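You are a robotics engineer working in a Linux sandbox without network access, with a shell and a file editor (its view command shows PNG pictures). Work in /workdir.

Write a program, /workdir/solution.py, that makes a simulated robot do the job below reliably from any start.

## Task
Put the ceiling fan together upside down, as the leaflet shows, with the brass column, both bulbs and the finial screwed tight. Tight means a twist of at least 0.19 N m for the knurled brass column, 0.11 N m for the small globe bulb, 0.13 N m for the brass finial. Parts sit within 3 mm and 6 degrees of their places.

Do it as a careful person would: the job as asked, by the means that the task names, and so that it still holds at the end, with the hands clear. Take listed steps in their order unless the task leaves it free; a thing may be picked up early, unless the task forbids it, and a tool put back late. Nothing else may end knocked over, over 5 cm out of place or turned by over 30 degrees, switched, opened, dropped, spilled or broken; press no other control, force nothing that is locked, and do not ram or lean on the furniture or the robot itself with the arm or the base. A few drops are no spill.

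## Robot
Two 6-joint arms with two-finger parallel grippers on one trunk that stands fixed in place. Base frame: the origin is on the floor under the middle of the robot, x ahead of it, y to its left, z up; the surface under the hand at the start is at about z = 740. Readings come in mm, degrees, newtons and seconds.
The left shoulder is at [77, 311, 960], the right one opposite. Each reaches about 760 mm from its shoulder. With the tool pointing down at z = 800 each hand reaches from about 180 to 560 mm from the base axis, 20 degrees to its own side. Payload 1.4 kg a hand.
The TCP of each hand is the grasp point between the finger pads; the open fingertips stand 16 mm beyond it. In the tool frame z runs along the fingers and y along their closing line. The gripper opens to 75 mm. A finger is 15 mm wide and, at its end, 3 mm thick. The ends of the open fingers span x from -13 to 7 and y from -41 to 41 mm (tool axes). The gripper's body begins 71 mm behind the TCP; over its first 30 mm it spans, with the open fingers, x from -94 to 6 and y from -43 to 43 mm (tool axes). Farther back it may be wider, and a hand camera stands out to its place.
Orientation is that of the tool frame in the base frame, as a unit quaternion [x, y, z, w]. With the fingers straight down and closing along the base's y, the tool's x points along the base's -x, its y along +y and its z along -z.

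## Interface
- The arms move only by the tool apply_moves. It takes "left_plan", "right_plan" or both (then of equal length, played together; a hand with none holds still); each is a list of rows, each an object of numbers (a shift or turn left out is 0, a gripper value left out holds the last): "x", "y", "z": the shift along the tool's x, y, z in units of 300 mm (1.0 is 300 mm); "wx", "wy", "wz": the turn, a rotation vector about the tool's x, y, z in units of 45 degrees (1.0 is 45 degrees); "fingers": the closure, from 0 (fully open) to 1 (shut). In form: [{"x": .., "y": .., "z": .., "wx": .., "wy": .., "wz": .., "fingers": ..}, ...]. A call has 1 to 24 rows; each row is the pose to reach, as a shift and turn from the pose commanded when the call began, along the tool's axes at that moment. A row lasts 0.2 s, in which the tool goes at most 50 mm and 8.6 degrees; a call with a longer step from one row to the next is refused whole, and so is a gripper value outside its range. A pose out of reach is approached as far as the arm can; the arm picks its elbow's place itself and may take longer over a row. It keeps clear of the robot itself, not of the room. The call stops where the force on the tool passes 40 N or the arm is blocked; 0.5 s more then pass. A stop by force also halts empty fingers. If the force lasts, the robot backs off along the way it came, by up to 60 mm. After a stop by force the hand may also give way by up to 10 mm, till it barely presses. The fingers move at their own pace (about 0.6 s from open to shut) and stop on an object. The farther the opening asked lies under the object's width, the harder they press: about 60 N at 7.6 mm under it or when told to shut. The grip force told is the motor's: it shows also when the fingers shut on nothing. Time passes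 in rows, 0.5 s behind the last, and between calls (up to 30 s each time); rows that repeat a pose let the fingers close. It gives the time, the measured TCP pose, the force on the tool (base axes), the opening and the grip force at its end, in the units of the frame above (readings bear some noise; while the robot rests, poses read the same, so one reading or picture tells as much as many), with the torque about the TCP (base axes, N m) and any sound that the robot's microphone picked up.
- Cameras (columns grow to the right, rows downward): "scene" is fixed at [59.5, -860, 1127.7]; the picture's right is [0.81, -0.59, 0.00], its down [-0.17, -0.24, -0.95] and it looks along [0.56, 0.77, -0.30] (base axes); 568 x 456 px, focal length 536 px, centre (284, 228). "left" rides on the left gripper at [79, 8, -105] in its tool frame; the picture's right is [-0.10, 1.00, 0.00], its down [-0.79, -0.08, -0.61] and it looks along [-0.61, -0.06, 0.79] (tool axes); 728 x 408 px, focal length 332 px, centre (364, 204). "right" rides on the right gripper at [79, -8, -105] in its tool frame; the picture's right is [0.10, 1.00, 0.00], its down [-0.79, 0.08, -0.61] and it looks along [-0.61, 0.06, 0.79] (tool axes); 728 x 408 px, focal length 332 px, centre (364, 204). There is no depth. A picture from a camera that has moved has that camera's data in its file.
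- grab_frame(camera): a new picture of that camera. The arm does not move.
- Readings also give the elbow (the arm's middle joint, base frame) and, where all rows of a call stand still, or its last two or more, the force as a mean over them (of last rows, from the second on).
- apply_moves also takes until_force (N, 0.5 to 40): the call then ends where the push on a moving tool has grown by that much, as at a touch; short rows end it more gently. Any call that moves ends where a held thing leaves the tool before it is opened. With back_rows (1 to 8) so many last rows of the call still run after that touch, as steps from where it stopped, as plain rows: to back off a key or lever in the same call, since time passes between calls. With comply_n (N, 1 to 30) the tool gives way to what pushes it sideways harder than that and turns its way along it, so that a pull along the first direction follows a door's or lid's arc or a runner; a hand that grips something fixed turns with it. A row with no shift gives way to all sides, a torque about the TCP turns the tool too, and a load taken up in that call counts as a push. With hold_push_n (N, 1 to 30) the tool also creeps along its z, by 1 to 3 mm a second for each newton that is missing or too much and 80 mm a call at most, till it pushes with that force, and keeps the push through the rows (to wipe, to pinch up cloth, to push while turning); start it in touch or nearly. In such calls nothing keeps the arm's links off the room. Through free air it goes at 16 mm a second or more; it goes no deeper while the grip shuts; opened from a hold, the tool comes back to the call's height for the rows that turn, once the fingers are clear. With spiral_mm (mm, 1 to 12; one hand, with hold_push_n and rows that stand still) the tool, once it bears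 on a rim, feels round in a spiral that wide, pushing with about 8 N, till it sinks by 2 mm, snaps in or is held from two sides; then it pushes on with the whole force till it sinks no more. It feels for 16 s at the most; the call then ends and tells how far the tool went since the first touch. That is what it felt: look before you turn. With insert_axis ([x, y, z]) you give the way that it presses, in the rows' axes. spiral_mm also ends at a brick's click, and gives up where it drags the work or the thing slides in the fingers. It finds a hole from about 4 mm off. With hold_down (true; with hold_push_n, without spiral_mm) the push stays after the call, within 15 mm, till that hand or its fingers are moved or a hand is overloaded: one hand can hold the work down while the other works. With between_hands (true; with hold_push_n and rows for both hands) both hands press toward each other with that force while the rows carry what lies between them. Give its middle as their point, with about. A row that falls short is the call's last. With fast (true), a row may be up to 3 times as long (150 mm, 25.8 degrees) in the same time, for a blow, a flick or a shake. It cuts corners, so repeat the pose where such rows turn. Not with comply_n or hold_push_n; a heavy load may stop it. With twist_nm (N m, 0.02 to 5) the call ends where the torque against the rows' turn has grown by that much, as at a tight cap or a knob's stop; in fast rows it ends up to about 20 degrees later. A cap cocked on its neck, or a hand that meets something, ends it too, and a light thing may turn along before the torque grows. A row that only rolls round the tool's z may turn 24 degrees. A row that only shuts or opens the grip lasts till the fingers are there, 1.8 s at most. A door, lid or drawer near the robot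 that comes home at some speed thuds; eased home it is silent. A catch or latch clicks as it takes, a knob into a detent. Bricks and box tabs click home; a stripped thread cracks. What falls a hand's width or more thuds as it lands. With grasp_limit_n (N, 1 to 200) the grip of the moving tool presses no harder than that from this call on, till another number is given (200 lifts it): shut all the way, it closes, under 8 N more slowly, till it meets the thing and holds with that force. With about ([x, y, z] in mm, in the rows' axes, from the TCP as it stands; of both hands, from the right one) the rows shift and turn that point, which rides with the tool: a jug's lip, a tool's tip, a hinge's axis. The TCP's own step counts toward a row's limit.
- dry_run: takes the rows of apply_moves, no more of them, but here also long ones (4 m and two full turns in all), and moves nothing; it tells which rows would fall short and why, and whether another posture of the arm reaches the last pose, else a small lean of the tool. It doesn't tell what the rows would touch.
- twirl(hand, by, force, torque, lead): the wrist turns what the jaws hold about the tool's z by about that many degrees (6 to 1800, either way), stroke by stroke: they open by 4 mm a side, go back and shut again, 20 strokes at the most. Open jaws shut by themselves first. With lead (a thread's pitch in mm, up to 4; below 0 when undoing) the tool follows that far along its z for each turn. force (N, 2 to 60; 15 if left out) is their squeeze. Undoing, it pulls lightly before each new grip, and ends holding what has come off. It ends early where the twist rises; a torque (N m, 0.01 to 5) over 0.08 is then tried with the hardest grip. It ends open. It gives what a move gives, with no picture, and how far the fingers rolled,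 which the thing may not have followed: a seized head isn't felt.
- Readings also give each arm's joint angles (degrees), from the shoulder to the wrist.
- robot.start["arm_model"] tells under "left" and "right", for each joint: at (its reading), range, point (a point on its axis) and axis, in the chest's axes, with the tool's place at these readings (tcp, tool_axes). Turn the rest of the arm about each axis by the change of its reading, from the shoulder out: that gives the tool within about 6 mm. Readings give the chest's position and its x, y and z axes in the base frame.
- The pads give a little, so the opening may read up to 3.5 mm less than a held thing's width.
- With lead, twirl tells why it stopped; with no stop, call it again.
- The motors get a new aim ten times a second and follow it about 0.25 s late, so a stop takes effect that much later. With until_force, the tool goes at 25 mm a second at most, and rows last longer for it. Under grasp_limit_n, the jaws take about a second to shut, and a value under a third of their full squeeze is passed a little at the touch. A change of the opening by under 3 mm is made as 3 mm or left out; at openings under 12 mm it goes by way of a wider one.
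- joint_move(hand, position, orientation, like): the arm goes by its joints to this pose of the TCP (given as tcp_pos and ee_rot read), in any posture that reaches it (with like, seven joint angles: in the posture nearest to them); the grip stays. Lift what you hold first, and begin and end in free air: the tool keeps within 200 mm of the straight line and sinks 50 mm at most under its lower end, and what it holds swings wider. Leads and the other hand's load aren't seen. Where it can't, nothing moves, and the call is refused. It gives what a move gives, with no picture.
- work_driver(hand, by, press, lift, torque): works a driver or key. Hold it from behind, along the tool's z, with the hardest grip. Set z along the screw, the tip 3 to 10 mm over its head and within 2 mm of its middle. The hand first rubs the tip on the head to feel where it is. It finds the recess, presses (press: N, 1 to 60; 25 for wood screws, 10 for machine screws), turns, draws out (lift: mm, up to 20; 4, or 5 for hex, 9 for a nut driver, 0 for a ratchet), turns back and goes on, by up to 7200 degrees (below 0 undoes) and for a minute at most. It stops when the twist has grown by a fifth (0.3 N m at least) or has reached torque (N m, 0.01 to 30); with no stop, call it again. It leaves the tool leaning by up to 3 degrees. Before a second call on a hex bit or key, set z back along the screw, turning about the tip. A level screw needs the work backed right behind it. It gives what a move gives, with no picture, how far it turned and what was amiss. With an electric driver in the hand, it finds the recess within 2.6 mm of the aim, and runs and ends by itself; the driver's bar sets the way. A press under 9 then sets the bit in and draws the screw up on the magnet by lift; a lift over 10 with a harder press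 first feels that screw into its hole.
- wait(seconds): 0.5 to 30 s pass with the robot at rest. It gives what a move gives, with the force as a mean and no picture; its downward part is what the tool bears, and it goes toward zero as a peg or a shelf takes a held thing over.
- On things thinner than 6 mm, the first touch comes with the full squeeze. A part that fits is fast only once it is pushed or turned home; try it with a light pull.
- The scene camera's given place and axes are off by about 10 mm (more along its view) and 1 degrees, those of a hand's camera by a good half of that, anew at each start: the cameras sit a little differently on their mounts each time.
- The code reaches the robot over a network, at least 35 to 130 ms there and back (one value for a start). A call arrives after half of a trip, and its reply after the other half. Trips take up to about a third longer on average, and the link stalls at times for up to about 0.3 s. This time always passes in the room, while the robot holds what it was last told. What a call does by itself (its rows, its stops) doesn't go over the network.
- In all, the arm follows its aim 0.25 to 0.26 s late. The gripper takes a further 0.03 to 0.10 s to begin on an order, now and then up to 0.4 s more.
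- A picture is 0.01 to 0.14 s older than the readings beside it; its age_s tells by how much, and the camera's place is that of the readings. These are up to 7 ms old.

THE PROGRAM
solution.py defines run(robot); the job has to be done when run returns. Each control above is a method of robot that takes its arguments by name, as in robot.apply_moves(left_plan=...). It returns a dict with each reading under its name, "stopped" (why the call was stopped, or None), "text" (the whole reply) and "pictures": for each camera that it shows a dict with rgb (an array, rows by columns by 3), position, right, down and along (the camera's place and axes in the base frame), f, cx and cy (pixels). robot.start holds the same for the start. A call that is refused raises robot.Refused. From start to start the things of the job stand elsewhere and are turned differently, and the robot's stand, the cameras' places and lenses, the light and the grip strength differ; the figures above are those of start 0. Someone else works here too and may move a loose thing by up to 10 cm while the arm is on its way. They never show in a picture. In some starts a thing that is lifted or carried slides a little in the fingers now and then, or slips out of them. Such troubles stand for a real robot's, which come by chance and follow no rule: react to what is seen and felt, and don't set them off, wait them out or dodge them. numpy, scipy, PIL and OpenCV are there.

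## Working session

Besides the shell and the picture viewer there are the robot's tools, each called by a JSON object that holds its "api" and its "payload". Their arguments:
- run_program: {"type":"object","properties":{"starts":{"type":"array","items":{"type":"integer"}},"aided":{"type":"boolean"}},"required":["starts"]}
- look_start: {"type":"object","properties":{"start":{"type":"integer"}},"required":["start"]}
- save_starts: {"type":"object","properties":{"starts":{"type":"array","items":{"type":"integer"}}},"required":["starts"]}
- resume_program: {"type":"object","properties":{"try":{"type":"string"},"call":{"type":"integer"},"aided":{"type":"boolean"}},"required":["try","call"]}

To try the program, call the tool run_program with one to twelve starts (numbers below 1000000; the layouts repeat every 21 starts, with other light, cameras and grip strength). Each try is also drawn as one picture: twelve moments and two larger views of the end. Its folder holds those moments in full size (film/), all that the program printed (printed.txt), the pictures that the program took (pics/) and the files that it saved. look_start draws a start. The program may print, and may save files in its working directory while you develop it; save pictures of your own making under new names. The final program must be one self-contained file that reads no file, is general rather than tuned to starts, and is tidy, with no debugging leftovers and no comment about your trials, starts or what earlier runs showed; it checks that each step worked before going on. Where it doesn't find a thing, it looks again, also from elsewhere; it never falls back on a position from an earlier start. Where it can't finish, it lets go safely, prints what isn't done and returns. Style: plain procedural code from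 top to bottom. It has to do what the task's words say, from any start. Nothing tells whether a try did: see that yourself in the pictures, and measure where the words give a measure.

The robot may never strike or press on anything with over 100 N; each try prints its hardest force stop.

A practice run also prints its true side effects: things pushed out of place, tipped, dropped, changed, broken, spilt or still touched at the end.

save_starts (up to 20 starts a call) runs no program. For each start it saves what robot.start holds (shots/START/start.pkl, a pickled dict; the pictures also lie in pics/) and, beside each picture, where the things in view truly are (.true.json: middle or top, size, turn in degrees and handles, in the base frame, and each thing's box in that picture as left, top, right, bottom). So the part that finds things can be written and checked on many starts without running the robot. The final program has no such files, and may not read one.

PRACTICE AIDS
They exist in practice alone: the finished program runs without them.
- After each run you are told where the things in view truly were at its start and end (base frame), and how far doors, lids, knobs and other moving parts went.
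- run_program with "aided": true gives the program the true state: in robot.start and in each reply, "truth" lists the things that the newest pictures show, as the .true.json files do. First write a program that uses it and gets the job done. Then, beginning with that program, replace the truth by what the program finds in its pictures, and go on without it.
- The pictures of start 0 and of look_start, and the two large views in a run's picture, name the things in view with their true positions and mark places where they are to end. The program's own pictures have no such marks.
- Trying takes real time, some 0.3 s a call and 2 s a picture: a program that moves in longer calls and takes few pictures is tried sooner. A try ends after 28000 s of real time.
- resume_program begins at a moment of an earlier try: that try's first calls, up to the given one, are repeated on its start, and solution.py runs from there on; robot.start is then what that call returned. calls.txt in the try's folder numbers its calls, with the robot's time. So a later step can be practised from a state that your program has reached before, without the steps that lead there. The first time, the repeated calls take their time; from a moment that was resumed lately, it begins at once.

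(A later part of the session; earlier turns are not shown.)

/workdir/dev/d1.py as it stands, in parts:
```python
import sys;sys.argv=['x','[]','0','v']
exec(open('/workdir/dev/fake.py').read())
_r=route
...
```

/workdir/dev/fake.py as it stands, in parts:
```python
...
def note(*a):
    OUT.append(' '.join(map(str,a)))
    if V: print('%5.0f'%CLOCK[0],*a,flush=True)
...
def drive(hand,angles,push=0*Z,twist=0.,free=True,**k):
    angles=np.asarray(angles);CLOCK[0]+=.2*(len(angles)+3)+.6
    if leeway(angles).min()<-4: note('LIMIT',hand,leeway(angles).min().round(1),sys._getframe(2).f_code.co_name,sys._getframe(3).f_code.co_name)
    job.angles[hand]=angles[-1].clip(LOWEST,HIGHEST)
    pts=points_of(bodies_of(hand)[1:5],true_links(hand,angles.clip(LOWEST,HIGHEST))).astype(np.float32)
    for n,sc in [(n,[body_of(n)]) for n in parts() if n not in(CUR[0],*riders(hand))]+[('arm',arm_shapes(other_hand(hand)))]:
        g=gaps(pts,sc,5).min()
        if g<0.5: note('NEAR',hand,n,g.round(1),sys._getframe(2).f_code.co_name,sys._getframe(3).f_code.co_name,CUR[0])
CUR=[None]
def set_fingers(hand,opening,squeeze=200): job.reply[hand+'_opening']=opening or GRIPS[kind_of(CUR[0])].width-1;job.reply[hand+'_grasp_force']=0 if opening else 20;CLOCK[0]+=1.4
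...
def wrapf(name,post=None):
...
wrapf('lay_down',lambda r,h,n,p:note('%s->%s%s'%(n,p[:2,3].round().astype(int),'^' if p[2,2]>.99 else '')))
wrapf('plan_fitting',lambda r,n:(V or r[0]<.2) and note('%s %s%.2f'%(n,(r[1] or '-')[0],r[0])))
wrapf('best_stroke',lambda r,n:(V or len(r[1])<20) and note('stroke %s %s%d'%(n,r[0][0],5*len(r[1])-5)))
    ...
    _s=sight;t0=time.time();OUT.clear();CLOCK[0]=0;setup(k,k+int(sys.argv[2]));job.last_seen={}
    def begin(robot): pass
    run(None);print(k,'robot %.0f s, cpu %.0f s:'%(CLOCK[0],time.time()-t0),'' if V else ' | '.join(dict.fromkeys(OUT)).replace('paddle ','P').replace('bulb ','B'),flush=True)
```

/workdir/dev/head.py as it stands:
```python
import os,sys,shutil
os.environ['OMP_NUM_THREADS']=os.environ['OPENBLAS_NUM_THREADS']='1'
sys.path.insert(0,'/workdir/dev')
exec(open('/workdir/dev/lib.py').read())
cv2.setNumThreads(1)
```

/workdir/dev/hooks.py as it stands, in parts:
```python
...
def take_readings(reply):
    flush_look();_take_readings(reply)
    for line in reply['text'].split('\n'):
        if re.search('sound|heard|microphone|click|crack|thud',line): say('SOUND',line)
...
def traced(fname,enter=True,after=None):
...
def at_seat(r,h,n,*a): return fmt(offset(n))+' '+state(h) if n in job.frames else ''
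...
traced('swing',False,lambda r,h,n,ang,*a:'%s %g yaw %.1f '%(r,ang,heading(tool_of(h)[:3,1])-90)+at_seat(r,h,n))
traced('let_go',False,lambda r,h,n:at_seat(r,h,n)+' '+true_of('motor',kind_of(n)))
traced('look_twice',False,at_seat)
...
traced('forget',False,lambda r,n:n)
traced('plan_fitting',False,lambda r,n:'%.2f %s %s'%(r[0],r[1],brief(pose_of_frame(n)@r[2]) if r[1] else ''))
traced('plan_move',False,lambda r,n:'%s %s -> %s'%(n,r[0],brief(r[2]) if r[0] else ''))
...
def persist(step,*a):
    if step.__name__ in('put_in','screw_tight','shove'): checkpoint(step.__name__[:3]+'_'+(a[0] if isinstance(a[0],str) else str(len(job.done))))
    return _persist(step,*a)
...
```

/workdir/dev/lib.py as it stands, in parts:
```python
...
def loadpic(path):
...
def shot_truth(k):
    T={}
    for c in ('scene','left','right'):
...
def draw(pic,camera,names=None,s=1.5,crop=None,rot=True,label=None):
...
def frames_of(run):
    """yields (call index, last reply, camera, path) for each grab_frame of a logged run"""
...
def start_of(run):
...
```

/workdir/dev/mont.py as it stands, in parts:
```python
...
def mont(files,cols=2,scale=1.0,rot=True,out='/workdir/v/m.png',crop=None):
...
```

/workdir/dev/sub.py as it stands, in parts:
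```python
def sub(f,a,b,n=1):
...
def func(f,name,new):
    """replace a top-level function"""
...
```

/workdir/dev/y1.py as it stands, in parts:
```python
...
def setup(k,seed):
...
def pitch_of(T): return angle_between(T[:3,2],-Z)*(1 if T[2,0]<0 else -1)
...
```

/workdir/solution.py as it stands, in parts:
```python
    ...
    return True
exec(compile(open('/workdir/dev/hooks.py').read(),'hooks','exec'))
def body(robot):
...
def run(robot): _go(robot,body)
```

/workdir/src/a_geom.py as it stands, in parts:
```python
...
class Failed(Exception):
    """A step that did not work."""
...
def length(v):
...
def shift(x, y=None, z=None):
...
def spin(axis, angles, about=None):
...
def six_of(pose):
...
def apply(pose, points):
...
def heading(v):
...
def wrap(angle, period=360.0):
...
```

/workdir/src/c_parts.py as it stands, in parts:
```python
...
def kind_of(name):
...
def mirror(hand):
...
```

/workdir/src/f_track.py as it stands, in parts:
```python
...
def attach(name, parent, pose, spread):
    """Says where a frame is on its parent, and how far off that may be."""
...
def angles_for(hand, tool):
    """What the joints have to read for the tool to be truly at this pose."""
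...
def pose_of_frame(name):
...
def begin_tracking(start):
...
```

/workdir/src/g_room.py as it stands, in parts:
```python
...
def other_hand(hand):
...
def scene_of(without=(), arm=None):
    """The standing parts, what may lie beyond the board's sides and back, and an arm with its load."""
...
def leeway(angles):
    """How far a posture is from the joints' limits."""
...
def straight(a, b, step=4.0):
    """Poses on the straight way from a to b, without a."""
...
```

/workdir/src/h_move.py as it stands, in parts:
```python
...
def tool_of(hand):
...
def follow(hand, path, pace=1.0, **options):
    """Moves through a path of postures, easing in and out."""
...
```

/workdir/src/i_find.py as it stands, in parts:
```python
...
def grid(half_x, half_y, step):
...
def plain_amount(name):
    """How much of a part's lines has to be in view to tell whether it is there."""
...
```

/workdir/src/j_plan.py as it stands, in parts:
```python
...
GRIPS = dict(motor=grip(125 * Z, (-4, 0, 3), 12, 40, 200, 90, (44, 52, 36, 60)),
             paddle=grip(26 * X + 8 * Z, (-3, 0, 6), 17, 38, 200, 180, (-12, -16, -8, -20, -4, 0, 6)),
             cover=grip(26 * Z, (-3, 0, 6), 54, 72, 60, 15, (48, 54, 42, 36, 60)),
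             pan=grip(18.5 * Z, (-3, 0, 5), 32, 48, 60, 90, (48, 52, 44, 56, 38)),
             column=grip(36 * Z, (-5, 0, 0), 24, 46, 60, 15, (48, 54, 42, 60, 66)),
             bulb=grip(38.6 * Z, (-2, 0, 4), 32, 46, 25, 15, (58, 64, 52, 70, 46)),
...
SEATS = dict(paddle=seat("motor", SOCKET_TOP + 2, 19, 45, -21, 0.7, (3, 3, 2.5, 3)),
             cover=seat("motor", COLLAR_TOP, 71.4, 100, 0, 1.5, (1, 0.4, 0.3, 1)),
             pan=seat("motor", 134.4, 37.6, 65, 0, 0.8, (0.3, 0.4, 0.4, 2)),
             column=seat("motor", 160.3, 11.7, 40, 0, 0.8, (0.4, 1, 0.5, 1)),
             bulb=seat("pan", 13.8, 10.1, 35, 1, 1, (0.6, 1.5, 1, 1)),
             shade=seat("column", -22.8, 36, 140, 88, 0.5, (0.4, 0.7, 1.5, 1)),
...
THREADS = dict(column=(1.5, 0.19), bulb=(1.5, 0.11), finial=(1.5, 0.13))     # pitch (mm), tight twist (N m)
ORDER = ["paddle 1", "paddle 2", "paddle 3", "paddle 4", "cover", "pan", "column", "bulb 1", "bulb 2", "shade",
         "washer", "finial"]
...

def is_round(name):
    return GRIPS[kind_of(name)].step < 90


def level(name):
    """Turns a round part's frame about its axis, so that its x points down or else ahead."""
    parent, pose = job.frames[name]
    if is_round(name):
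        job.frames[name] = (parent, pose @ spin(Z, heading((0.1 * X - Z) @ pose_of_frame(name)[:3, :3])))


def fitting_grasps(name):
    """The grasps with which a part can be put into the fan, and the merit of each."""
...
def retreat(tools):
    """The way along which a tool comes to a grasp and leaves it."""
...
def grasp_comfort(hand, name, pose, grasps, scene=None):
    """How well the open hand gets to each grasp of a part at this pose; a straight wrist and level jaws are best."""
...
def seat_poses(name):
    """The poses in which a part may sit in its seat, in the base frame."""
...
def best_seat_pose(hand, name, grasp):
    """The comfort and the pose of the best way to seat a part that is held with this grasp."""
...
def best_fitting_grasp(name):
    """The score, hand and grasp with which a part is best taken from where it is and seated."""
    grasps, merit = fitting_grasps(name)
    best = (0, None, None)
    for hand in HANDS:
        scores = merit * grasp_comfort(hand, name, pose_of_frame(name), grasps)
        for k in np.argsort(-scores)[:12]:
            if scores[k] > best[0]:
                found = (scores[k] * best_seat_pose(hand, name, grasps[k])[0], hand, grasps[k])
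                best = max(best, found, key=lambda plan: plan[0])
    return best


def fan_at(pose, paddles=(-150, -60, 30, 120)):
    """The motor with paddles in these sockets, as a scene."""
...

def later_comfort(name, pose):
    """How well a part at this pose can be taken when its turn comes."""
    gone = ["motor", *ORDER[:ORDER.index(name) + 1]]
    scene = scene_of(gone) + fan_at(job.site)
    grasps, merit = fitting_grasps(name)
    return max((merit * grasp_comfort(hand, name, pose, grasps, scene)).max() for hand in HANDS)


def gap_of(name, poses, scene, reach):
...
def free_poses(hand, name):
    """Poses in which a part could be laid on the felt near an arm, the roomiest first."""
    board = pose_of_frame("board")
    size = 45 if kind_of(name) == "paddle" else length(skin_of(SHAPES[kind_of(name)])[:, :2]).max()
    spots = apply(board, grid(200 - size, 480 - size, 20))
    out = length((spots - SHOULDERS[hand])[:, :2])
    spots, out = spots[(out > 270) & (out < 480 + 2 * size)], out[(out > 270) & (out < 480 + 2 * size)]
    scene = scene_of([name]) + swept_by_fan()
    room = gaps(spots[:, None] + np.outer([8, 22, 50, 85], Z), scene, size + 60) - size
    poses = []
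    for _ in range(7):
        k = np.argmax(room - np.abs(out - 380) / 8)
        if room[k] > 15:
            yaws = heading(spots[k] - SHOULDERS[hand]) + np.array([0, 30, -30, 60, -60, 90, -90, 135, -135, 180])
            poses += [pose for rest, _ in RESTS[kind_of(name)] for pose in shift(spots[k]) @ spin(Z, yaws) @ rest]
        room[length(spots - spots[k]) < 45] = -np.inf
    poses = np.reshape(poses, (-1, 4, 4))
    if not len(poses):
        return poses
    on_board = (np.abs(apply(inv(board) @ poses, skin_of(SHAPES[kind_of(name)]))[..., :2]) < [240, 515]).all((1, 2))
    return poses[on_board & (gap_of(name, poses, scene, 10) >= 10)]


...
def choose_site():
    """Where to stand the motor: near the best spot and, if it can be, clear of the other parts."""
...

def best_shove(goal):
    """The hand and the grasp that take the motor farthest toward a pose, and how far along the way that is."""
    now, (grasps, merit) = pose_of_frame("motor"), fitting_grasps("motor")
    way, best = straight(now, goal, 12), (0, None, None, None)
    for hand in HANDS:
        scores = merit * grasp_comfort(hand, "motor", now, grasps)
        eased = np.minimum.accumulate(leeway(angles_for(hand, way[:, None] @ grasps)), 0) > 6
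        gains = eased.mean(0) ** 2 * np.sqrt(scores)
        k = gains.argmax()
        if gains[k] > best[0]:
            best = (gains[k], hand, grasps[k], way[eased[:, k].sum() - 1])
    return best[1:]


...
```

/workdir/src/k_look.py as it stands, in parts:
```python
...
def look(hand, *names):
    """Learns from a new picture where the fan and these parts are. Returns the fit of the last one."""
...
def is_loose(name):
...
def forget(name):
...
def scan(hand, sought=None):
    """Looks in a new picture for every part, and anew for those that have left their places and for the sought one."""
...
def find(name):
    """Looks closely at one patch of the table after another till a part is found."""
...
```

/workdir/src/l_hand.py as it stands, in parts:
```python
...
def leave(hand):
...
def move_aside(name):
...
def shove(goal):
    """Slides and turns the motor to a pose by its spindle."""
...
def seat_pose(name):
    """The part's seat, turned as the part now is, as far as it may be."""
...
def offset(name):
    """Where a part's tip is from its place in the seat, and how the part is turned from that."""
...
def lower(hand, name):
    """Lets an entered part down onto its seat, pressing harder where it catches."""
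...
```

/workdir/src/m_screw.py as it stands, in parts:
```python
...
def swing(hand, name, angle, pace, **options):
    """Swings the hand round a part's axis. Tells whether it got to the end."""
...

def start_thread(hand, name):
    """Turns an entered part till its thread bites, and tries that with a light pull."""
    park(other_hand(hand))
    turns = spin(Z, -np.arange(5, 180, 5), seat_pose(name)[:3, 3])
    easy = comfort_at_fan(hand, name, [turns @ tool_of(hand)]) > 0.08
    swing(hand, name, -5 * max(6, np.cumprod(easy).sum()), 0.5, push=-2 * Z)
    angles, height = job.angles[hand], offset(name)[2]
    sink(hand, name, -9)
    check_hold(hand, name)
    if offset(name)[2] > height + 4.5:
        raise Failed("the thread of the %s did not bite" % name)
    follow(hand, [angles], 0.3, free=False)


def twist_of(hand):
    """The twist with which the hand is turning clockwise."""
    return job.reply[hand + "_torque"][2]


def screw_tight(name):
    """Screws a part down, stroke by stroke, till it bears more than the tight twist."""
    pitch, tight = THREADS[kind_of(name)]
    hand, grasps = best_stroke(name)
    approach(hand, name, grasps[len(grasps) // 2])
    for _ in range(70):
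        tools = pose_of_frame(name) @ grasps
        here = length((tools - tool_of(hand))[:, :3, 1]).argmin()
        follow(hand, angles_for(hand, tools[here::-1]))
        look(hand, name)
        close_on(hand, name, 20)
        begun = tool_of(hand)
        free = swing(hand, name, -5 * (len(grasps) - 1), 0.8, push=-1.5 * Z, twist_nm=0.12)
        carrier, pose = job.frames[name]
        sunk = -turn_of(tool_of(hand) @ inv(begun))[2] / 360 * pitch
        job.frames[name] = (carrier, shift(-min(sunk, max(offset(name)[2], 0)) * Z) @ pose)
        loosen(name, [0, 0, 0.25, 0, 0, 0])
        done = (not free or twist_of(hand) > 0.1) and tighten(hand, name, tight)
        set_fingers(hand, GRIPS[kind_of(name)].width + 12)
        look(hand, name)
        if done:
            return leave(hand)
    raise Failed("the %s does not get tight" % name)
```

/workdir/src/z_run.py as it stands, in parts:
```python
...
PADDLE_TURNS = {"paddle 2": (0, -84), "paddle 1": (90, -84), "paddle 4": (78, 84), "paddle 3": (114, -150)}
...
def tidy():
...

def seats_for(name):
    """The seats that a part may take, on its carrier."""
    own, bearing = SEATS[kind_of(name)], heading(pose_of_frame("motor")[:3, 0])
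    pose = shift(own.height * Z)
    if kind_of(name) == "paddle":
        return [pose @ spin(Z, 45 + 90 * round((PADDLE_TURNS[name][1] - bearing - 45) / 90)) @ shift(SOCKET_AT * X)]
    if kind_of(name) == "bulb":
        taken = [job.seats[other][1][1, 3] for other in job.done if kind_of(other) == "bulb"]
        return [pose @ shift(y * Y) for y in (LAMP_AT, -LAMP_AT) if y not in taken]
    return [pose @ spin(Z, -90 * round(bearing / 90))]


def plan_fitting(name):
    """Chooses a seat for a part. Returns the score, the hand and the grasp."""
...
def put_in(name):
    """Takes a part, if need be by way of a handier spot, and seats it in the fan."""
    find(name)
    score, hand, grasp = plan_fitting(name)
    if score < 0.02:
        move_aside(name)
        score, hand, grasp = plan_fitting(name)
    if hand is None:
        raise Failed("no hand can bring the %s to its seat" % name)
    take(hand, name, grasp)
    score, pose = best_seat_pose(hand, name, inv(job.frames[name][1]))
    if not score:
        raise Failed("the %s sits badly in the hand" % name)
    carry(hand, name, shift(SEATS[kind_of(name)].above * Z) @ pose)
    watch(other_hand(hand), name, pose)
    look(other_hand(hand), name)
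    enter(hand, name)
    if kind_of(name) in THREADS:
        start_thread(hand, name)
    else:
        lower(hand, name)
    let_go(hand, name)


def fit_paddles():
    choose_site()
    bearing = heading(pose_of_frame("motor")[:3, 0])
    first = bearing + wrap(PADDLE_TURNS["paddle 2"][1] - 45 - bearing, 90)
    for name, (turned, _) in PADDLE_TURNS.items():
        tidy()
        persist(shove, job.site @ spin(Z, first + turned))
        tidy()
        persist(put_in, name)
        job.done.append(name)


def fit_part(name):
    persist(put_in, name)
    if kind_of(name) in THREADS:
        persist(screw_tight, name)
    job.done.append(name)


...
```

```bash
cd /workdir/dev; python - <<'EOF'
from sub import *
sub('j_plan.py','''def is_round(name):''','''def hands_for(name):
    """The hands that may seat a part. Each lamp is in easy reach of one hand only."""
    return {"bulb 1": ("right",), "bulb 2": ("left",)}.get(name, HANDS)


def is_round(name):''')
sub('j_plan.py','''    best = (0, None, None)
    for hand in HANDS:
        scores = merit * grasp_comfort(hand, name, pose_of_frame(name), grasps)''','''    best = (0, None, None)
    for hand in hands_for(name):
        scores = merit * grasp_comfort(hand, name, pose_of_frame(name), grasps)''')
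func('j_plan.py','later_comfort','''
def later_comfort(name, pose):
    """How well a part at this pose can be taken when its turn comes."""
    gone = ["motor", *ORDER[:ORDER.index(name) + 1]]
    scene = scene_of([name]) if kind_of(name) == "paddle" else scene_of(gone) + fan_at(job.site)
    grasps, merit = fitting_grasps(name)
    return max((merit * grasp_comfort(hand, name, pose, grasps, scene)).max() for hand in hands_for(name))
''')
sub('j_plan.py','''    out = length((spots - SHOULDERS[hand])[:, :2])
    spots, out = spots[(out > 270) & (out < 480 + 2 * size)], out[(out > 270) & (out < 480 + 2 * size)]
''','''    taker = hand if hand in hands_for(name) else other_hand(hand)
    out = length((spots - SHOULDERS[taker])[:, :2])
    able = (out > 270) & (out < 480 + 2 * size) & (length((spots - SHOULDERS[hand])[:, :2]) < 600 + size)
    spots, out = spots[able], out[able]
''')
sub('j_plan.py','''heading(spots[k] - SHOULDERS[hand]) + np.array''','''heading(spots[k] - SHOULDERS[taker]) + np.array''')
sub('j_plan.py','''    poses = []
    for _ in range(7):
''','''    poses = []
    for _ in range(7 if len(spots) else 0):
''')
sub('j_plan.py','''def best_shove(goal):''','''def best_stand(name, nominal):
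    """The motor's pose, near the nominal one, in which a paddle is best put into its socket."""
    shifts, turns = grid(36, 36, 12), np.arange(-12, 13, 4)
    poses = (shift(shifts)[:, None] @ nominal @ spin(Z, turns)).reshape(-1, 4, 4)
    scores, (grasps, merit) = np.zeros(len(poses)), fitting_grasps(name)
    stages = shift(np.outer([0, SEATS["paddle"].above + 10], Z))[:, None] @ poses @ job.seats[name][1]
    for hand in HANDS:
        ease = leeway(angles_for(hand, stages[:, :, None] @ grasps)).min(0).clip(0, 14)
        scores = np.maximum(scores, (ease * merit * grasp_comfort(hand, name, pose_of_frame(name), grasps)).max(1))
    scores = (scores + 0.01) * (1 - length(shifts)[:, None] / 150 - np.abs(turns) / 100).ravel()
    scores[length(poses[:, :3, 3] - apply(pose_of_frame("board"), DOWEL)) < 88] = 0
    others = [part for part in NAMES[1:] if is_loose(part) and part != name]
    sockets = [heading(job.seats[part][1][:3, 3]) for part in job.done]
    for k in np.argsort(-scores)[:40]:
        way = [body for pose in straight(pose_of_frame("motor"), poses[k], 20) for body in fan_at(pose, sockets)]
        way += fan_at(poses[k], [heading(job.seats[name][1][:3, 3])])
        if all(gap_of(part, pose_of_frame(part), way, 10) > 6 for part in others):
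            return poses[k]
    return nominal


def best_shove(goal):''')
func('l_hand.py','let_go','''
def let_go(hand, name, swung=0):
    """Opens the fingers from a part that the fan now bears, and takes the hand away."""
    carrier = job.seats[name][0]
    height = max(offset(name)[2], 0) if kind_of(name) in THREADS else 0
    pose = shift(height * Z) @ inv(pose_of_frame(carrier)) @ seat_pose(name)
    set_fingers(hand, GRIPS[kind_of(name)].width + 12)
    attach(name, carrier, pose, SEATS[kind_of(name)].play)
    look(hand, name)
    if swung:
        swing(hand, name, -swung, 0.8)
    leave(hand)
    seen = look(hand, name)
    if seen.share < 0.25 and seen.amount > plain_amount(name):
        forget(name)
        raise Failed("the %s has not stayed in its seat" % name)
''')
sub('m_screw.py','''    swing(hand, name, -5 * max(6, np.cumprod(easy).sum()), 0.5, push=-2 * Z)
''','''    angle = -5 * max(3, np.cumprod(easy).sum())
    swing(hand, name, angle, 0.5, push=-2 * Z)
''')
sub('m_screw.py','''    follow(hand, [angles], 0.3, free=False)
''','''    follow(hand, [angles], 0.3, free=False)
    return angle
''')
sub('m_screw.py','''and tries that with a light pull."""''','''and tries that with a light pull. Returns the angle."""''')
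sub('m_screw.py','''        tools = pose_of_frame(name) @ grasps
        here = length((tools - tool_of(hand))[:, :3, 1]).argmin()
        follow(hand, angles_for(hand, tools[here::-1]))
        look(hand, name)
''','''        swing_to(hand, name, grasps, 0)
''')
sub('m_screw.py','''            return leave(hand)''','''            swing_to(hand, name, grasps, len(grasps) // 2)
            return leave(hand)''')
sub('m_screw.py','''def twist_of(hand):''','''def swing_to(hand, name, grasps, goal):
    """Swings the open hand round a part, through a run of grasps to one of them."""
    tools = pose_of_frame(name) @ grasps
    here = length((tools - tool_of(hand))[:, :3, 1]).argmin()
    follow(hand, angles_for(hand, tools[np.linspace(here, goal, abs(goal - here) + 1).round().astype(int)]))
    look(hand, name)


def twist_of(hand):''')
sub('z_run.py','''        start_thread(hand, name)
    else:
        lower(hand, name)
    let_go(hand, name)''','''        let_go(hand, name, start_thread(hand, name))
    else:
        lower(hand, name)
        let_go(hand, name)''')
func('z_run.py','seats_for','''
def choose_seat(name):
    own, bearing = SEATS[kind_of(name)], heading(pose_of_frame("motor")[:3, 0])
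    pose = shift(own.height * Z)
    if name == "pan":
        pose = pose @ spin(Z, -90 * round(bearing / 90))
    if kind_of(name) == "bulb":
        side = np.sign(pose_of_frame("pan")[1, 1]) * mirror(hands_for(name)[0])[1]
        pose = pose @ shift(side * LAMP_AT * Y)
    job.seats[name] = (own.carrier, pose)
''')
func('z_run.py','plan_fitting','')
sub('z_run.py','''    score, hand, grasp = plan_fitting(name)
    if score < 0.02:
        move_aside(name)
        score, hand, grasp = plan_fitting(name)
''','''    score, hand, grasp = best_fitting_grasp(name)
    if score < 0.02:
        move_aside(name)
        score, hand, grasp = best_fitting_grasp(name)
''')
sub('j_plan.py','''    grasps, merit = fitting_grasps(name)
    best = (0, None, None)
''','''    level(name)
    grasps, merit = fitting_grasps(name)
    best = (0, None, None)
''')
func('z_run.py','fit_paddles','''
def fit_paddle(name, nominal):
    find(name)
    shove(best_stand(name, nominal))
    put_in(name)


def fit_paddles():
    choose_site()
    bearing = heading(pose_of_frame("motor")[:3, 0])
    first = bearing + wrap(PADDLE_TURNS["paddle 2"][1] - 45 - bearing, 90)
    for name, (turned, bearing) in PADDLE_TURNS.items():
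        socket = 45 + 90 * round((bearing - first - turned - 45) / 90)
        job.seats[name] = ("motor", spin(Z, socket) @ shift(SOCKET_AT, 0, SEATS["paddle"].height))
        tidy()
        persist(fit_paddle, name, job.site @ spin(Z, first + turned))
        job.done.append(name)
    tidy()
    persist(shove, job.site @ spin(Z, first + turned))
''')
sub('z_run.py','''def fit_part(name):
''','''def fit_part(name):
    choose_seat(name)
''')
sub('z_run.py','''        fit_paddles()
''','''        sort_bulbs()
        fit_paddles()
''')
sub('z_run.py','''def begin(robot):''','''def sort_bulbs():
    """Gives the bulb that lies farther to the left to the left hand."""
    if pose_of_frame("bulb 1")[1, 3] > pose_of_frame("bulb 2")[1, 3]:
        for table in (job.frames, job.slots):
            table["bulb 1"], table["bulb 2"] = table["bulb 2"], table["bulb 1"]


def begin(robot):''')
sub('/workdir/dev/fake.py',"wrapf('plan_fitting'","wrapf('best_stand',lambda r,n,p:(V or np.abs(r-p).max()>.01) and note(n,'stand',six_of(shift(-p[:3,3])@r@inv(p)@shift(p[:3,3]))[[0,1,5]].round().astype(int)))\nwrapf('best_fitting_grasp'")
sub('/workdir/dev/fake.py',"if g<0.5:","if g<(0.5 if CUR[0]!='washer' else -1.5):")
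sub('/workdir/dev/hooks.py',"traced('plan_fitting'","traced('best_fitting_grasp'")
sub('/workdir/dev/hooks.py',"in('put_in','screw_tight','shove')","in('put_in','screw_tight','shove','fit_paddle')")
sub('/workdir/dev/hooks.py',"lambda r,h,n:at_seat(r,h,n)+' '","lambda r,h,n,*a:at_seat(r,h,n)+' '")
EOF
cat > both.sh <<'EOF'
cd /workdir/dev
(timeout 570 python fake.py "list($1)[::2]" $2 > /tmp/f0.txt 2>&1) & timeout 570 python fake.py "list($1)[1::2]" $2 > /tmp/f1.txt 2>&1; wait; cat /tmp/f0.txt /tmp/f1.txt | sed 's/Not done.*//' | cut -c1-${3:-420}
EOF
bash both.sh "range(21)" 0
```

```text
Stopped, as the paddle 4 is out of reach. 
0 robot 308 s, cpu 13 s: column->[456 432]^ | B1->[ 364 -375] | washer->[501 417]^ | finial->[ 396 -208]^ | P2 stand [-12 -12   0] | P1 stand [-12 -12   0] | P4 stand [ 0 12  0] | P4 l0.00 | FAILED move_aside the P4 is out of reach
Stopped, as the bulb 2 is out of reach. 
2 robot 653 s, cpu 18 s: column->[ 396 -438]^ | B1->[ 370 -132] | washer->[ 401 -313]^ | finial->[ 396 -218]^ | P4 stand [ 0 12  4] | P4 l0.17 | P3 l0.06 | B2 -0.00 | FAILED move_aside the B2 is out of reach
Stopped, as the paddle 3 is out of reach. 
4 robot 383 s, cpu 11 s: column->[476 382]^ | B1->[ 414 -399] | B2->[450 370] | washer->[561 387]^ | P2 stand [ 0  0 -4] | P1 stand [ 0  0 -4] | P4 stand [-12  12   4] | P4 l0.11 | P3 l0.02 | FAILED move_aside the P3 is out of reach
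6 robot 873 s, cpu 15 s: B2->[315 384] | washer->[ 371 -243]^ | P2 stand [0 0 4] | P1 stand [0 0 4] | cover->[ 462 -412]^ | P4 stand [ 0  0 -4] | P3 stand [ 0  0 -4] | P3 l0.03 | stroke B2 l90
Stopped, as the bulb 2 is out of reach. 
8 robot 639 s, cpu 18 s: B1->[ 323 -233] | washer->[349  77]^ | P3 stand [-24  24   0] | P3 l0.02 | NEAR left P4 -0.1 slide approach P3 | P3->[384 293] | B2 -0.00 | FAILED move_aside the B2 is out of reach
10 robot 944 s, cpu 27 s: column->[ 401 -427]^ | B1->[ 371 -284] | washer->[ 402 -182]^ | finial->[ 398 -247]^ | B2->[521 455]
Stopped, as the bulb 2 is out of reach. 
12 robot 611 s, cpu 33 s: washer->[ 355 -265]^ | finial->[ 348 -190]^ | P3 stand [-12  12   0] | B2 -0.00 | FAILED move_aside the B2 is out of reach
Stopped, as the bulb 2 is out of reach. 
14 robot 621 s, cpu 21 s: LIMIT left -4.3 travel survey | column->[ 396 -158]^ | B1->[ 402 -277] | washer->[ 401 -213]^ | P1 r0.19 | P4 stand [ 0 12  4] | P4 l0.14 | P3 l0.03 | B1 r0.16 | B2 -0.00 | FAILED move_aside the B2 is out of reach
Stopped, as the bulb 2 is out of reach. 
16 robot 632 s, cpu 16 s: column->[ 396 -158]^ | B1->[ 365 -420] | washer->[401 347]^ | B2 -0.00 | FAILED move_aside the B2 is out of reach
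Stopped, as the bulb 2 is out of reach. 
18 robot 577 s, cpu 15 s: column->[ 396 -158]^ | B2 -0.00 | FAILED move_aside the B2 is out of reach
20 robot 876 s, cpu 19 s: B1->[ 310 -381] | B2->[369 352] | P3 stand [-24  24   0]
Stopped, as the bulb 2 is out of reach. 
1 robot 605 s, cpu 20 s: column->[ 393 -432]^ | washer->[ 398 -307]^ | B2 -0.00 | FAILED move_aside the B2 is out of reach
Stopped, as the bulb 2 is out of reach. 
3 robot 635 s, cpu 17 s: column->[ 406 -435]^ | B1->[ 390 -117] | washer->[ 409 -310]^ | B2 -0.00 | FAILED move_aside the B2 is out of reach
Stopped, as the bulb 2 is out of reach. 
5 robot 584 s, cpu 14 s: column->[ 399 -437]^ | B1->[ 368 -131] | P2 stand [0 0 4] | P1 stand [0 0 4] | B2 -0.00 | FAILED move_aside the B2 is out of reach
7 robot 884 s, cpu 17 s: column->[ 396 -158]^ | B1->[ 398 -351] | B2->[405 309] | B2 l0.13
9 robot 920 s, cpu 17 s: column->[ 396 -438]^ | B1->[ 371 -150] | B2->[363 341] | washer->[ 401 -313]^ | P1 stand [ 0  0 -4]
Stopped, as the bulb 2 is out of reach. 
11 robot 632 s, cpu 23 s: column->[ 396 -158]^ | B1->[ 363 -312] | washer->[ 401 -213]^ | P2 stand [  0 -24  -4] | P1 stand [  0 -12  -4] | P1 r0.18 | B2 -0.00 | FAILED move_aside the B2 is out of reach
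13 robot 917 s, cpu 22 s: column->[ 396 -158]^ | B1->[ 363 -439] | B2->[363 341] | washer->[ 401 -313]^
Stopped, as the bulb 2 is out of reach. 
15 robot 640 s, cpu 25 s: B1->[ 314 -233] | washer->[ 391 -183]^ | finial->[ 406 -228]^ | P3 stand [-24  36   0] | B2 -0.00 | FAILED move_aside the B2 is out of reach
17 robot 884 s, cpu 24 s: B1->[ 314 -233] | finial->[ 406 -228]^ | B2->[322 421] | P3 stand [-24  24  -4] | P3 -0.00 | FAILED move_aside the P3 is out of reach
Stopped, as the bulb 2 is out of reach. 
19 robot 642 s, cpu 23 s: column->[ 396 -438]^ | B1->[ 370 -132] | washer->[401 347]^ | B2 -0.00 | FAILED move_aside the B2 is out of reach
```

```bash
cd /workdir/dev; cat > d2.py <<'EOF'
import sys;a=sys.argv[1:];sys.argv=['x','[]','0']
exec(open('/workdir/dev/fake.py').read())
_b=best_fitting_grasp
def best_fitting_grasp(n):
    r=_b(n)
    if n==a[1]:
        G,m=fitting_grasps(n);h='left';print(k,'at',six_of(pose_of_frame(n)),'motor',six_of(pose_of_frame('motor')),'off',job.errors[h][:6])
        pc=grasp_comfort(h,n,pose_of_frame(n),G)
        for g,p in zip(G,pc):
            t=pose_of_frame(n)@g;S=seat_poses(n)[0]
            if leeway(angles_for(h,t))>-10: print('  pitch',round(pitch_of(g)),'pick %.2f'%p,angles_for(h,t).round(),angles_for(h,shift(55*retreat(t))@t).round(),'seat %.2f'%best_seat_pose(h,n,g)[0],angles_for(h,S@g).round(),angles_for(h,shift(55*Z)@S@g).round())
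        raise KeyError
    return r
def begin(r): pass
for k in eval(a[0]):
    setup(k,k);job.last_seen={}
    try: run(None)
    except KeyError: pass
EOF
python d2.py "[2,4,8,17]" "paddle 3"; python d2.py "[0]" "paddle 4"
```

```text
2 at [383.71 275.   774.97   0.     3.     0.  ] motor [483.97  -0.02 749.     0.     0.    75.  ] off [ 0.09 -0.31 -0.25 -7.32  2.7   2.29]
  pitch -12 pick 0.25 [-3. 52. 78. 72. -2. -5.] [-3. 49. 72. 82. -2. -5.] seat 0.26 [-52.  51.  63.  71. -15.  96.] [-52.  50.  53.  83. -15.  96.]
  pitch -16 pick 0.00 [-3. 57. 72. 78. -2. -5.] [-3. 54. 64. 89. -2. -5.] seat 0.37 [-54.  51.  65.  70. -19.  94.] [-54.  49.  55.  81. -19.  94.]
  pitch -8 pick 0.58 [-3. 48. 84. 66. -2. -6.] [-3. 44. 78. 76. -2. -6.] seat 0.13 [-51.  52.  61.  73. -11.  97.] [-51.  51.  51.  85. -11.  97.]
  pitch -20 pick 0.00 [-3. 61. 65. 85. -1. -5.] [-3. 59. 56. 96. -1. -5.] seat 0.47 [-55.  51.  66.  68. -23.  93.] [-55.  49.  57.  79. -23.  93.]
  pitch -4 pick 0.63 [-4. 44. 90. 60. -2. -6.] [-4. 40. 85. 70. -2. -6.] seat 0.00 [-50.  52.  59.  75.  -7.  98.] [-50.  52.  48.  87.  -7.  98.]
  pitch 0 pick 0.42 [-4. 41. 96. 54. -3. -6.] [-4. 35. 91. 65. -3. -6.] seat 0.00 [-48.  53.  57.  77.  -3.  99.] [-48.  53.  44.  90.  -3.  99.]
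  pitch 6 pick 0.11 [ -4.  36. 104.  45.  -3.  -6.] [-4. 29. 99. 56. -3. -6.] seat 0.00 [-46.  55.  53.  81.   3. 102.] [-46.  56.  38.  95.   3. 102.]
4 at [383.71 275.   774.97   0.     3.     0.  ] motor [501.97  -0.02 749.     0.     0.    75.  ] off [-0.33 -0.1   1.    1.98 -2.46 -0.01]
  pitch -12 pick 0.00 [-3. 52. 77. 63.  3. -3.] [-3. 49. 70. 73.  3. -3.] seat 0.65 [-50.  54.  56.  64. -10. 100.] [-50.  54.  45.  76. -10. 100.]
  pitch -16 pick 0.03 [-3. 56. 71. 69.  4. -3.] [-3. 54. 63. 79.  4. -3.] seat 0.71 [-52.  54.  58.  62. -14.  98.] [-52.  53.  48.  74. -14.  98.]
  pitch -8 pick 0.00 [-3. 48. 83. 57.  3. -3.] [-3. 44. 77. 67.  3. -3.] seat 0.49 [-49.  55.  54.  66.  -6. 101.] [-49.  55.  41.  79.  -6. 101.]
  pitch -20 pick 0.02 [-3. 61. 64. 75.  4. -3.] [-3. 59. 55. 86.  4. -3.] seat 0.71 [-53.  54.  60.  61. -18.  97.] [-53.  52.  50.  72. -18.  97.]
  pitch -4 pick 0.00 [-3. 44. 89. 51.  3. -3.] [-3. 39. 83. 61.  3. -3.] seat 0.30 [-48.  56.  51.  69.  -2. 102.] [-48.  57.  37.  82.  -2. 102.]
  pitch 0 pick 0.00 [-3. 41. 94. 45.  3. -4.] [-3. 35. 90. 55.  3. -4.] seat 0.07 [-46.  57.  48.  72.   2. 103.] [-46.  59.  32.  86.   2. 103.]
  pitch 6 pick 0.00 [ -3.  35. 102.  36.   2.  -4.] [-3. 29. 98. 46.  2. -4.] seat 0.00 [-44.  60.  42.  76.   8. 105.] [-44.  68.  13.  97.   8. 105.]
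8 at [327.78 304.7  774.97  -0.05   3.     2.  ] motor [453.97  23.98 749.     0.     0.    75.  ] off [-0.87 -0.8  -0.82 -1.05 -3.47 -0.38]
  pitch -12 pick 0.00 [ 2. 42. 99. 56.  4. -0.] [ 2. 37. 94. 67.  4. -0.] seat 0.73 [-53.  43.  80.  58.  -9.  97.] [-53.  40.  72.  69.  -9.  97.]
  pitch -16 pick 0.00 [ 2. 46. 95. 61.  4. -0.] [ 2. 41. 89. 72.  4. -0.] seat 0.72 [-54.  43.  81.  57. -13.  96.] [-54.  40.  74.  67. -13.  96.]
  pitch -8 pick 0.00 [  2.  38. 104.  51.   4.  -0.] [ 2. 33. 99. 62.  4. -0.] seat 0.74 [-51.  43.  79.  60.  -5.  98.] [-51.  40.  71.  70.  -5.  98.]
  pitch -20 pick 0.04 [ 2. 50. 89. 67.  4. -0.] [ 2. 45. 83. 77.  4. -0.] seat 0.72 [-55.  43.  82.  56. -17.  94.] [-55.  40.  75.  66. -17.  94.]
  pitch -4 pick 0.00 [  2.  35. 109.  46.   4.  -0.] [  2.  29. 104.  57.   4.  -0.] seat 0.74 [-50.  43.  77.  61.  -1. 100.] [-50.  41.  69.  72.  -1. 100.]
  pitch 0 pick 0.00 [  2.  31. 114.  40.   4.  -0.] [  2.  25. 109.  52.   4.  -0.] seat 0.75 [-48.  44.  76.  63.   3. 101.] [-48.  41.  67.  74.   3. 101.]
  pitch 6 pick 0.00 [  2.  26. 121.  32.   3.  -0.] [  2.  19. 116.  44.   3.  -0.] seat 0.59 [-46.  45.  73.  66.   9. 104.] [-46.  43.  64.  77.   9. 104.]
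17 at [333.71 325.   774.97   0.     3.     0.  ] motor [453.97  23.98 749.     0.     0.    71.  ] off [ 0.55  0.2  -0.32 -3.78 -2.84  0.04]
  pitch -12 pick 0.00 [ 3. 42. 97. 60.  2.  4.] [ 3. 37. 91. 70.  2.  4.] seat 0.72 [-54.  39.  84.  58.  -9. 101.] [-54.  36.  77.  69.  -9. 101.]
  pitch -16 pick 0.00 [ 3. 46. 92. 65.  2.  3.] [ 3. 41. 86. 76.  2.  3.] seat 0.71 [-55.  39.  86.  56. -13. 100.] [-55.  36.  78.  67. -13. 100.]
  pitch -8 pick 0.00 [  3.  38. 102.  55.   2.   4.] [ 3. 33. 96. 65.  2.  4.] seat 0.72 [-52.  39.  83.  60.  -5. 102.] [-52.  36.  75.  71.  -5. 102.]
  pitch -20 pick 0.00 [ 3. 50. 87. 70.  1.  3.] [ 3. 46. 80. 81.  1.  3.] seat 0.70 [-57.  39.  87.  55. -17.  98.] [-57.  35.  80.  65. -17.  98.]
  pitch -4 pick 0.00 [  3.  35. 106.  49.   2.   4.] [  3.  29. 101.  60.   2.   4.] seat 0.73 [-51.  40.  81.  62.  -1. 104.] [-51.  37.  72.  73.  -1. 104.]
  pitch 0 pick 0.00 [  4.  31. 111.  44.   3.   4.] [  4.  25. 106.  55.   3.   4.] seat 0.72 [-49.  41.  79.  64.   3. 105.] [-49.  38.  70.  75.   3. 105.]
  pitch 6 pick 0.00 [  4.  26. 118.  36.   3.   4.] [  4.  19. 114.  48.   3.   4.] seat 0.46 [-47.  42.  75.  68.   9. 108.] [-47.  40.  66.  79.   9. 108.]
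0 at [397.17 591.6  767.12  -9.43   7.22 -34.49] motor [477.97  12.02 749.     0.     0.    39.  ] off [ 0.06 -0.08  0.38  0.31 -0.8   0.72]
  pitch -12 pick 0.00 [29. 86. 13. 97. -9. 63.] [ 29.  80.  13. 103.  -9.  63.] seat 0.72 [ -17.   45.   73.   58.   13. -102.] [ -17.   43.   65.   69.   13. -102.]
  pitch -12 pick 0.00 [  46.   59.   65.   65.   11. -100.] [  47.   55.   58.   75.   11. -100.] seat 0.00 [-34.  66.  34.  85. -10.  60.] [-34.  71.  13. 101. -10.  60.]
  pitch -16 pick 0.00 [ 48.  58.  67.  63.  14. -99.] [ 48.  55.  60.  73.  14. -98.] seat 0.00 [-35.  73.  22.  92. -13.  59.] [-35.  71.  13. 102. -13.  59.]
  pitch -8 pick 0.00 [31. 78. 28. 88. -6. 64.] [ 30.  79.  13. 102.  -6.  64.] seat 0.72 [ -19.   46.   71.   60.    9. -104.] [ -19.   44.   62.   71.    9. -104.]
  pitch -8 pick 0.00 [  45.   59.   63.   67.    7. -101.] [  45.   56.   56.   77.    7. -101.] seat 0.00 [-33.  62.  41.  80.  -6.  62.] [-33.  70.  13. 100.  -6.  62.]
  pitch -20 pick 0.00 [ 49.  58.  68.  61.  18. -98.] [ 50.  54.  63.  71.  18. -97.] seat 0.00 [-37.  78.  13.  98. -17.  57.] [-37.  72.  13. 104. -17.  57.]
  pitch -4 pick 0.00 [32. 74. 36. 83. -2. 66.] [ 32.  79.  13. 101.  -2.  66.] seat 0.73 [ -20.   47.   69.   63.    5. -105.] [ -20.   45.   59.   74.    5. -105.]
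  pitch -4 pick 0.00 [  44.   60.   61.   69.    3. -103.] [  44.   58.   53.   80.    3. -103.] seat 0.00 [-32.  59.  46.  76.  -3.  63.] [-32.  62.  28.  91.  -3.  63.]
  pitch 0 pick 0.00 [33. 70. 41. 79.  1. 67.] [33. 73. 24. 94.  1. 67.] seat 0.64 [ -22.   47.   66.   65.    1. -106.] [ -22.   46.   56.   77.    1. -106.]
  pitch 0 pick 0.00 [  42.   61.   58.   71.   -1. -104.] [  42.   59.   49.   82.   -0. -104.] seat 0.00 [-31.  56.  51.  72.   1.  65.] [-31.  57.  36.  86.   1.  65.]
  pitch 6 pick 0.01 [35. 66. 48. 75.  6. 69.] [35. 66. 36. 87.  6. 69.] seat 0.35 [ -24.   49.   62.   69.   -5. -108.] [ -24.   49.   51.   81.   -5. -108.]
  pitch 6 pick 0.00 [  40.   63.   54.   75.   -6. -106.] [  40.   62.   43.   87.   -6. -107.] seat 0.00 [-29.  52.  57.  68.   6.  66.] [-29.  53.  44.  80.   6.  66.]
```

```bash
cd /workdir/dev; python - <<'EOF'
from lib import *
for k in range(21):
    T=shot_truth(k);print(k,[(t['centre'],t['yaw'],t['tilt']) for t in T['fan paddle'] if t['tilt']>4 or abs(t['yaw'])>5],'B',[t['centre'][:2] for t in T.get('small globe bulb',[])],'F',[t['centre'][:2] for t in T.get('brass finial',[])],'W',[t['centre'][:2] for t in T.get('thick black washer',[])],'C',[t['centre'][:2] for t in T.get('knurled brass column',[])],'M',[t['centre'][:2] for t in T.get('ceiling fan motor',[])])
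mont(['/workdir/shots/0/pics/000_left.png','/workdir/shots/4/pics/000_left.png'],2,1)
EOF
```

```text
0 [([498.0, 521.0, 754.0], -35.0, 11)] B [[469.0, -172.0], [719.0, -62.0]] F [[355.0, -89.0]] W [[336.0, 172.0]] C [[395.0, 45.0]] M [[565.0, 0.0]]
1 [] B [[433.0, -263.0], [659.0, -174.0]] F [[431.0, -178.0]] W [[419.0, -101.0]] C [[393.0, 2.0]] M [[563.0, -44.0]]
2 [] B [[481.0, -172.0], [729.0, -37.0]] F [[539.0, -167.0]] W [[345.0, -117.0]] C [[395.0, -5.0]] M [[565.0, -50.0]]
3 [] B [[434.0, -298.0], [642.0, -210.0]] F [[521.0, -272.0]] W [[361.0, -54.0]] C [[398.0, -2.0]] M [[543.0, -52.0]]
4 [([533.0, 498.0, 753.0], -7.0, 22)] B [[441.0, -207.0], [787.0, -271.0]] F [[358.0, -269.0]] W [[429.0, 64.0]] C [[395.0, -5.0]] M [[565.0, -50.0]]
5 [] B [[351.0, -276.0], [643.0, -270.0]] F [[483.0, -261.0]] W [[354.0, 64.0]] C [[393.0, -3.0]] M [[563.0, -46.0]]
6 [] B [[446.0, -198.0], [539.0, -171.0]] F [[328.0, -188.0]] W [[324.0, -42.0]] C [[345.0, 45.0]] M [[515.0, 0.0]]
7 [] B [[449.0, -233.0], [667.0, -271.0]] F [[493.0, -292.0]] W [[347.0, 53.0]] C [[395.0, -5.0]] M [[565.0, -50.0]]
8 [] B [[482.0, -225.0], [658.0, -145.0]] F [[428.0, -136.0]] W [[359.0, 109.0]] C [[348.0, 25.0]] M [[519.0, -14.0]]
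9 [] B [[426.0, -131.0], [680.0, -239.0]] F [[363.0, -205.0]] W [[343.0, -78.0]] C [[395.0, -5.0]] M [[565.0, -50.0]]
10 [] B [[461.0, -210.0], [663.0, -262.0]] F [[380.0, -137.0]] W [[357.0, 146.0]] C [[394.0, 6.0]] M [[565.0, -37.0]]
11 [] B [[452.0, -252.0], [633.0, -182.0]] F [[355.0, -246.0]] W [[439.0, -60.0]] C [[395.0, -5.0]] M [[565.0, -50.0]]
12 [] B [[407.0, -213.0], [540.0, -165.0]] F [[492.0, -115.0]] W [[332.0, -42.0]] C [[344.0, 43.0]] M [[515.0, 1.0]]
13 [] B [[518.0, -164.0], [574.0, -203.0]] F [[448.0, -282.0]] W [[397.0, 56.0]] C [[395.0, -5.0]] M [[565.0, -50.0]]
14 [] B [[468.0, -226.0], [723.0, -42.0]] F [[469.0, -291.0]] W [[377.0, 119.0]] C [[395.0, -5.0]] M [[565.0, -50.0]]
15 [] B [[503.0, -250.0], [677.0, -194.0]] F [[341.0, -135.0]] W [[360.0, -54.0]] C [[345.0, 45.0]] M [[515.0, 0.0]]
16 [] B [[517.0, -246.0], [668.0, -212.0]] F [[408.0, -229.0]] W [[404.0, 156.0]] C [[395.0, -5.0]] M [[555.0, -70.0]]
17 [] B [[459.0, -225.0], [667.0, -55.0]] F [[332.0, -121.0]] W [[312.0, -26.0]] C [[345.0, 45.0]] M [[515.0, 0.0]]
18 [] B [[448.0, -287.0], [684.0, -195.0]] F [[502.0, -237.0]] W [[338.0, 86.0]] C [[395.0, -5.0]] M [[565.0, -50.0]]
19 [] B [[426.0, -204.0], [564.0, -180.0]] F [[427.0, -273.0]] W [[391.0, 160.0]] C [[395.0, -5.0]] M [[565.0, -50.0]]
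20 [([446.0, 503.0, 754.0], -28.0, 11)] B [[412.0, -221.0], [588.0, -238.0]] F [[328.0, -235.0]] W [[294.0, 115.0]] C [[345.0, 36.0]] M [[515.0, -10.0]]
```

View /workdir/v/m.png

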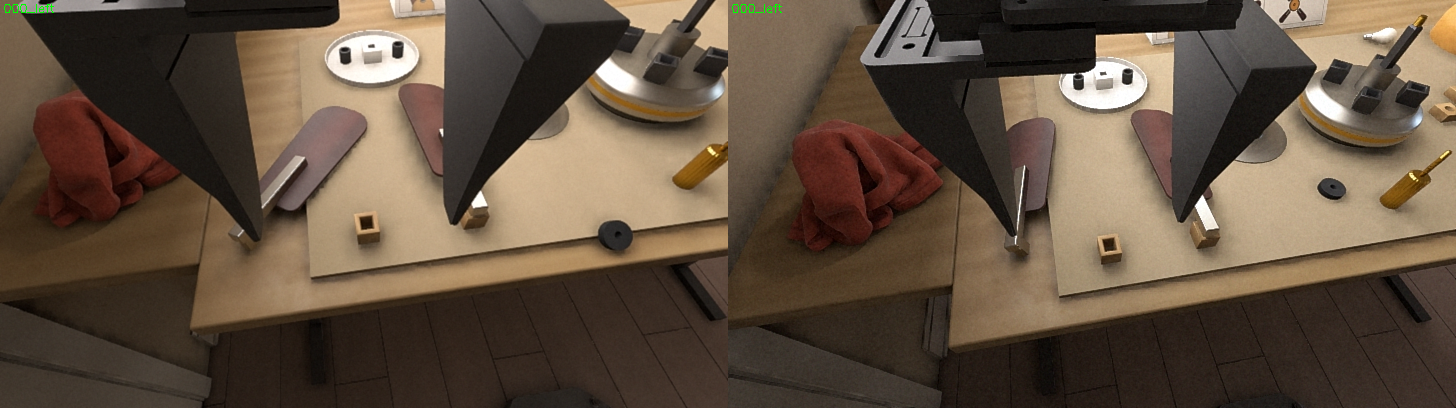

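```bash
cd /workdir/dev; cat > d3.py <<'EOF'
from lib import *
ims=[]
for run in ['014_start%d'%k for k in (21,25,41)]:
    s=start_of(run);begin_tracking(s);job.done=[];job.last_seen={}
    for i,r,c,p in frames_of(run):
        if c!='left': continue
        take_readings(r);pic=loadpic(p)
        def picture_from(h): return pic
        scan(c)
        last=(pic,c)
        if 'paddle 4' in job.frames: print(run,six_of(job.frames['paddle 4'][1]),fit(pic,c,'paddle 4').share)
    ims.append(draw(*last,s=1.6,crop=(0,60,400,408)));print(job.frames['paddle 4'][1].round(3).tolist())
mont(ims,3,1,rot=False)
EOF
python d3.py
```

```text
Traceback (most recent call last):
  File "/workdir/dev/d3.py", line 9, in <module>
    scan(c)
    ~~~~^^^
  File "/workdir/src/k_look.py", line 22, in scan
    picture = picture_from(hand)
  File "/workdir/src/h_move.py", line 113, in picture_from
    return prepare(job.robot.grab_frame(camera=hand)["pictures"][hand])
                   ^^^^^^^^^
AttributeError: 'types.SimpleNamespace' object has no attribute 'robot'
```

View /workdir/v/m.png

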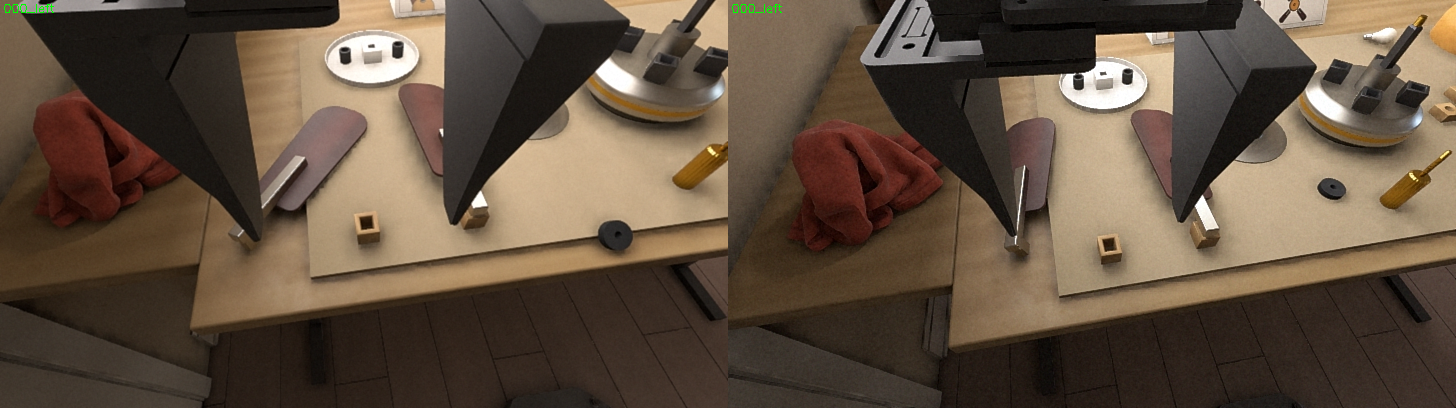

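```bash
cd /workdir/dev; sed -i "1s/.*/exec(open('\/workdir\/dev\/head.py').read())/" d3.py; python d3.py
```

```text
014_start21 [-187.06  594.06   12.57  -10.11    5.59  -34.11] 0.7630577933041484
014_start21 [-186.67  593.88   12.58  -10.23    5.63  -34.19] 0.0
014_start21 [-187.6   592.95   14.07  -10.48    5.53  -34.38] 0.6886821908483156
014_start21 [-188.21  591.78   14.69  -10.44    5.56  -34.24] 0.6244077334322234
[[0.823, 0.55, 0.143, -188.207], [-0.567, 0.811, 0.142, 591.785], [-0.038, -0.198, 0.979, 14.69], [0.0, 0.0, 0.0, 1.0]]
014_start25 [-111.75  536.54   41.38   -2.78   18.13    9.8 ] 0.4988506271716482
014_start25 [-111.72  536.63   41.48   -2.82   18.18    9.78] 0.0
014_start25 [-173.02  566.05   12.76  -21.26    3.68   -6.89] 0.7926009961504736
014_start25 [-173.98  564.45   14.89  -21.43    3.89   -6.51] 0.5934154259256695
[[0.991, 0.098, 0.087, -173.975], [-0.123, 0.925, 0.36, 564.446], [-0.045, -0.368, 0.929, 14.888], [0.0, 0.0, 0.0, 1.0]]
014_start41 [-102.13  286.66   16.37  -11.25   -1.89   63.99] 0.4424076920950588
014_start41 [-203.96  569.41   14.34  -11.39    4.87  -26.3 ] 0.6128362671565364
[[0.893, 0.431, 0.126, -203.96], [-0.448, 0.878, 0.171, 569.415], [-0.037, -0.209, 0.977, 14.336], [0.0, 0.0, 0.0, 1.0]]
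```

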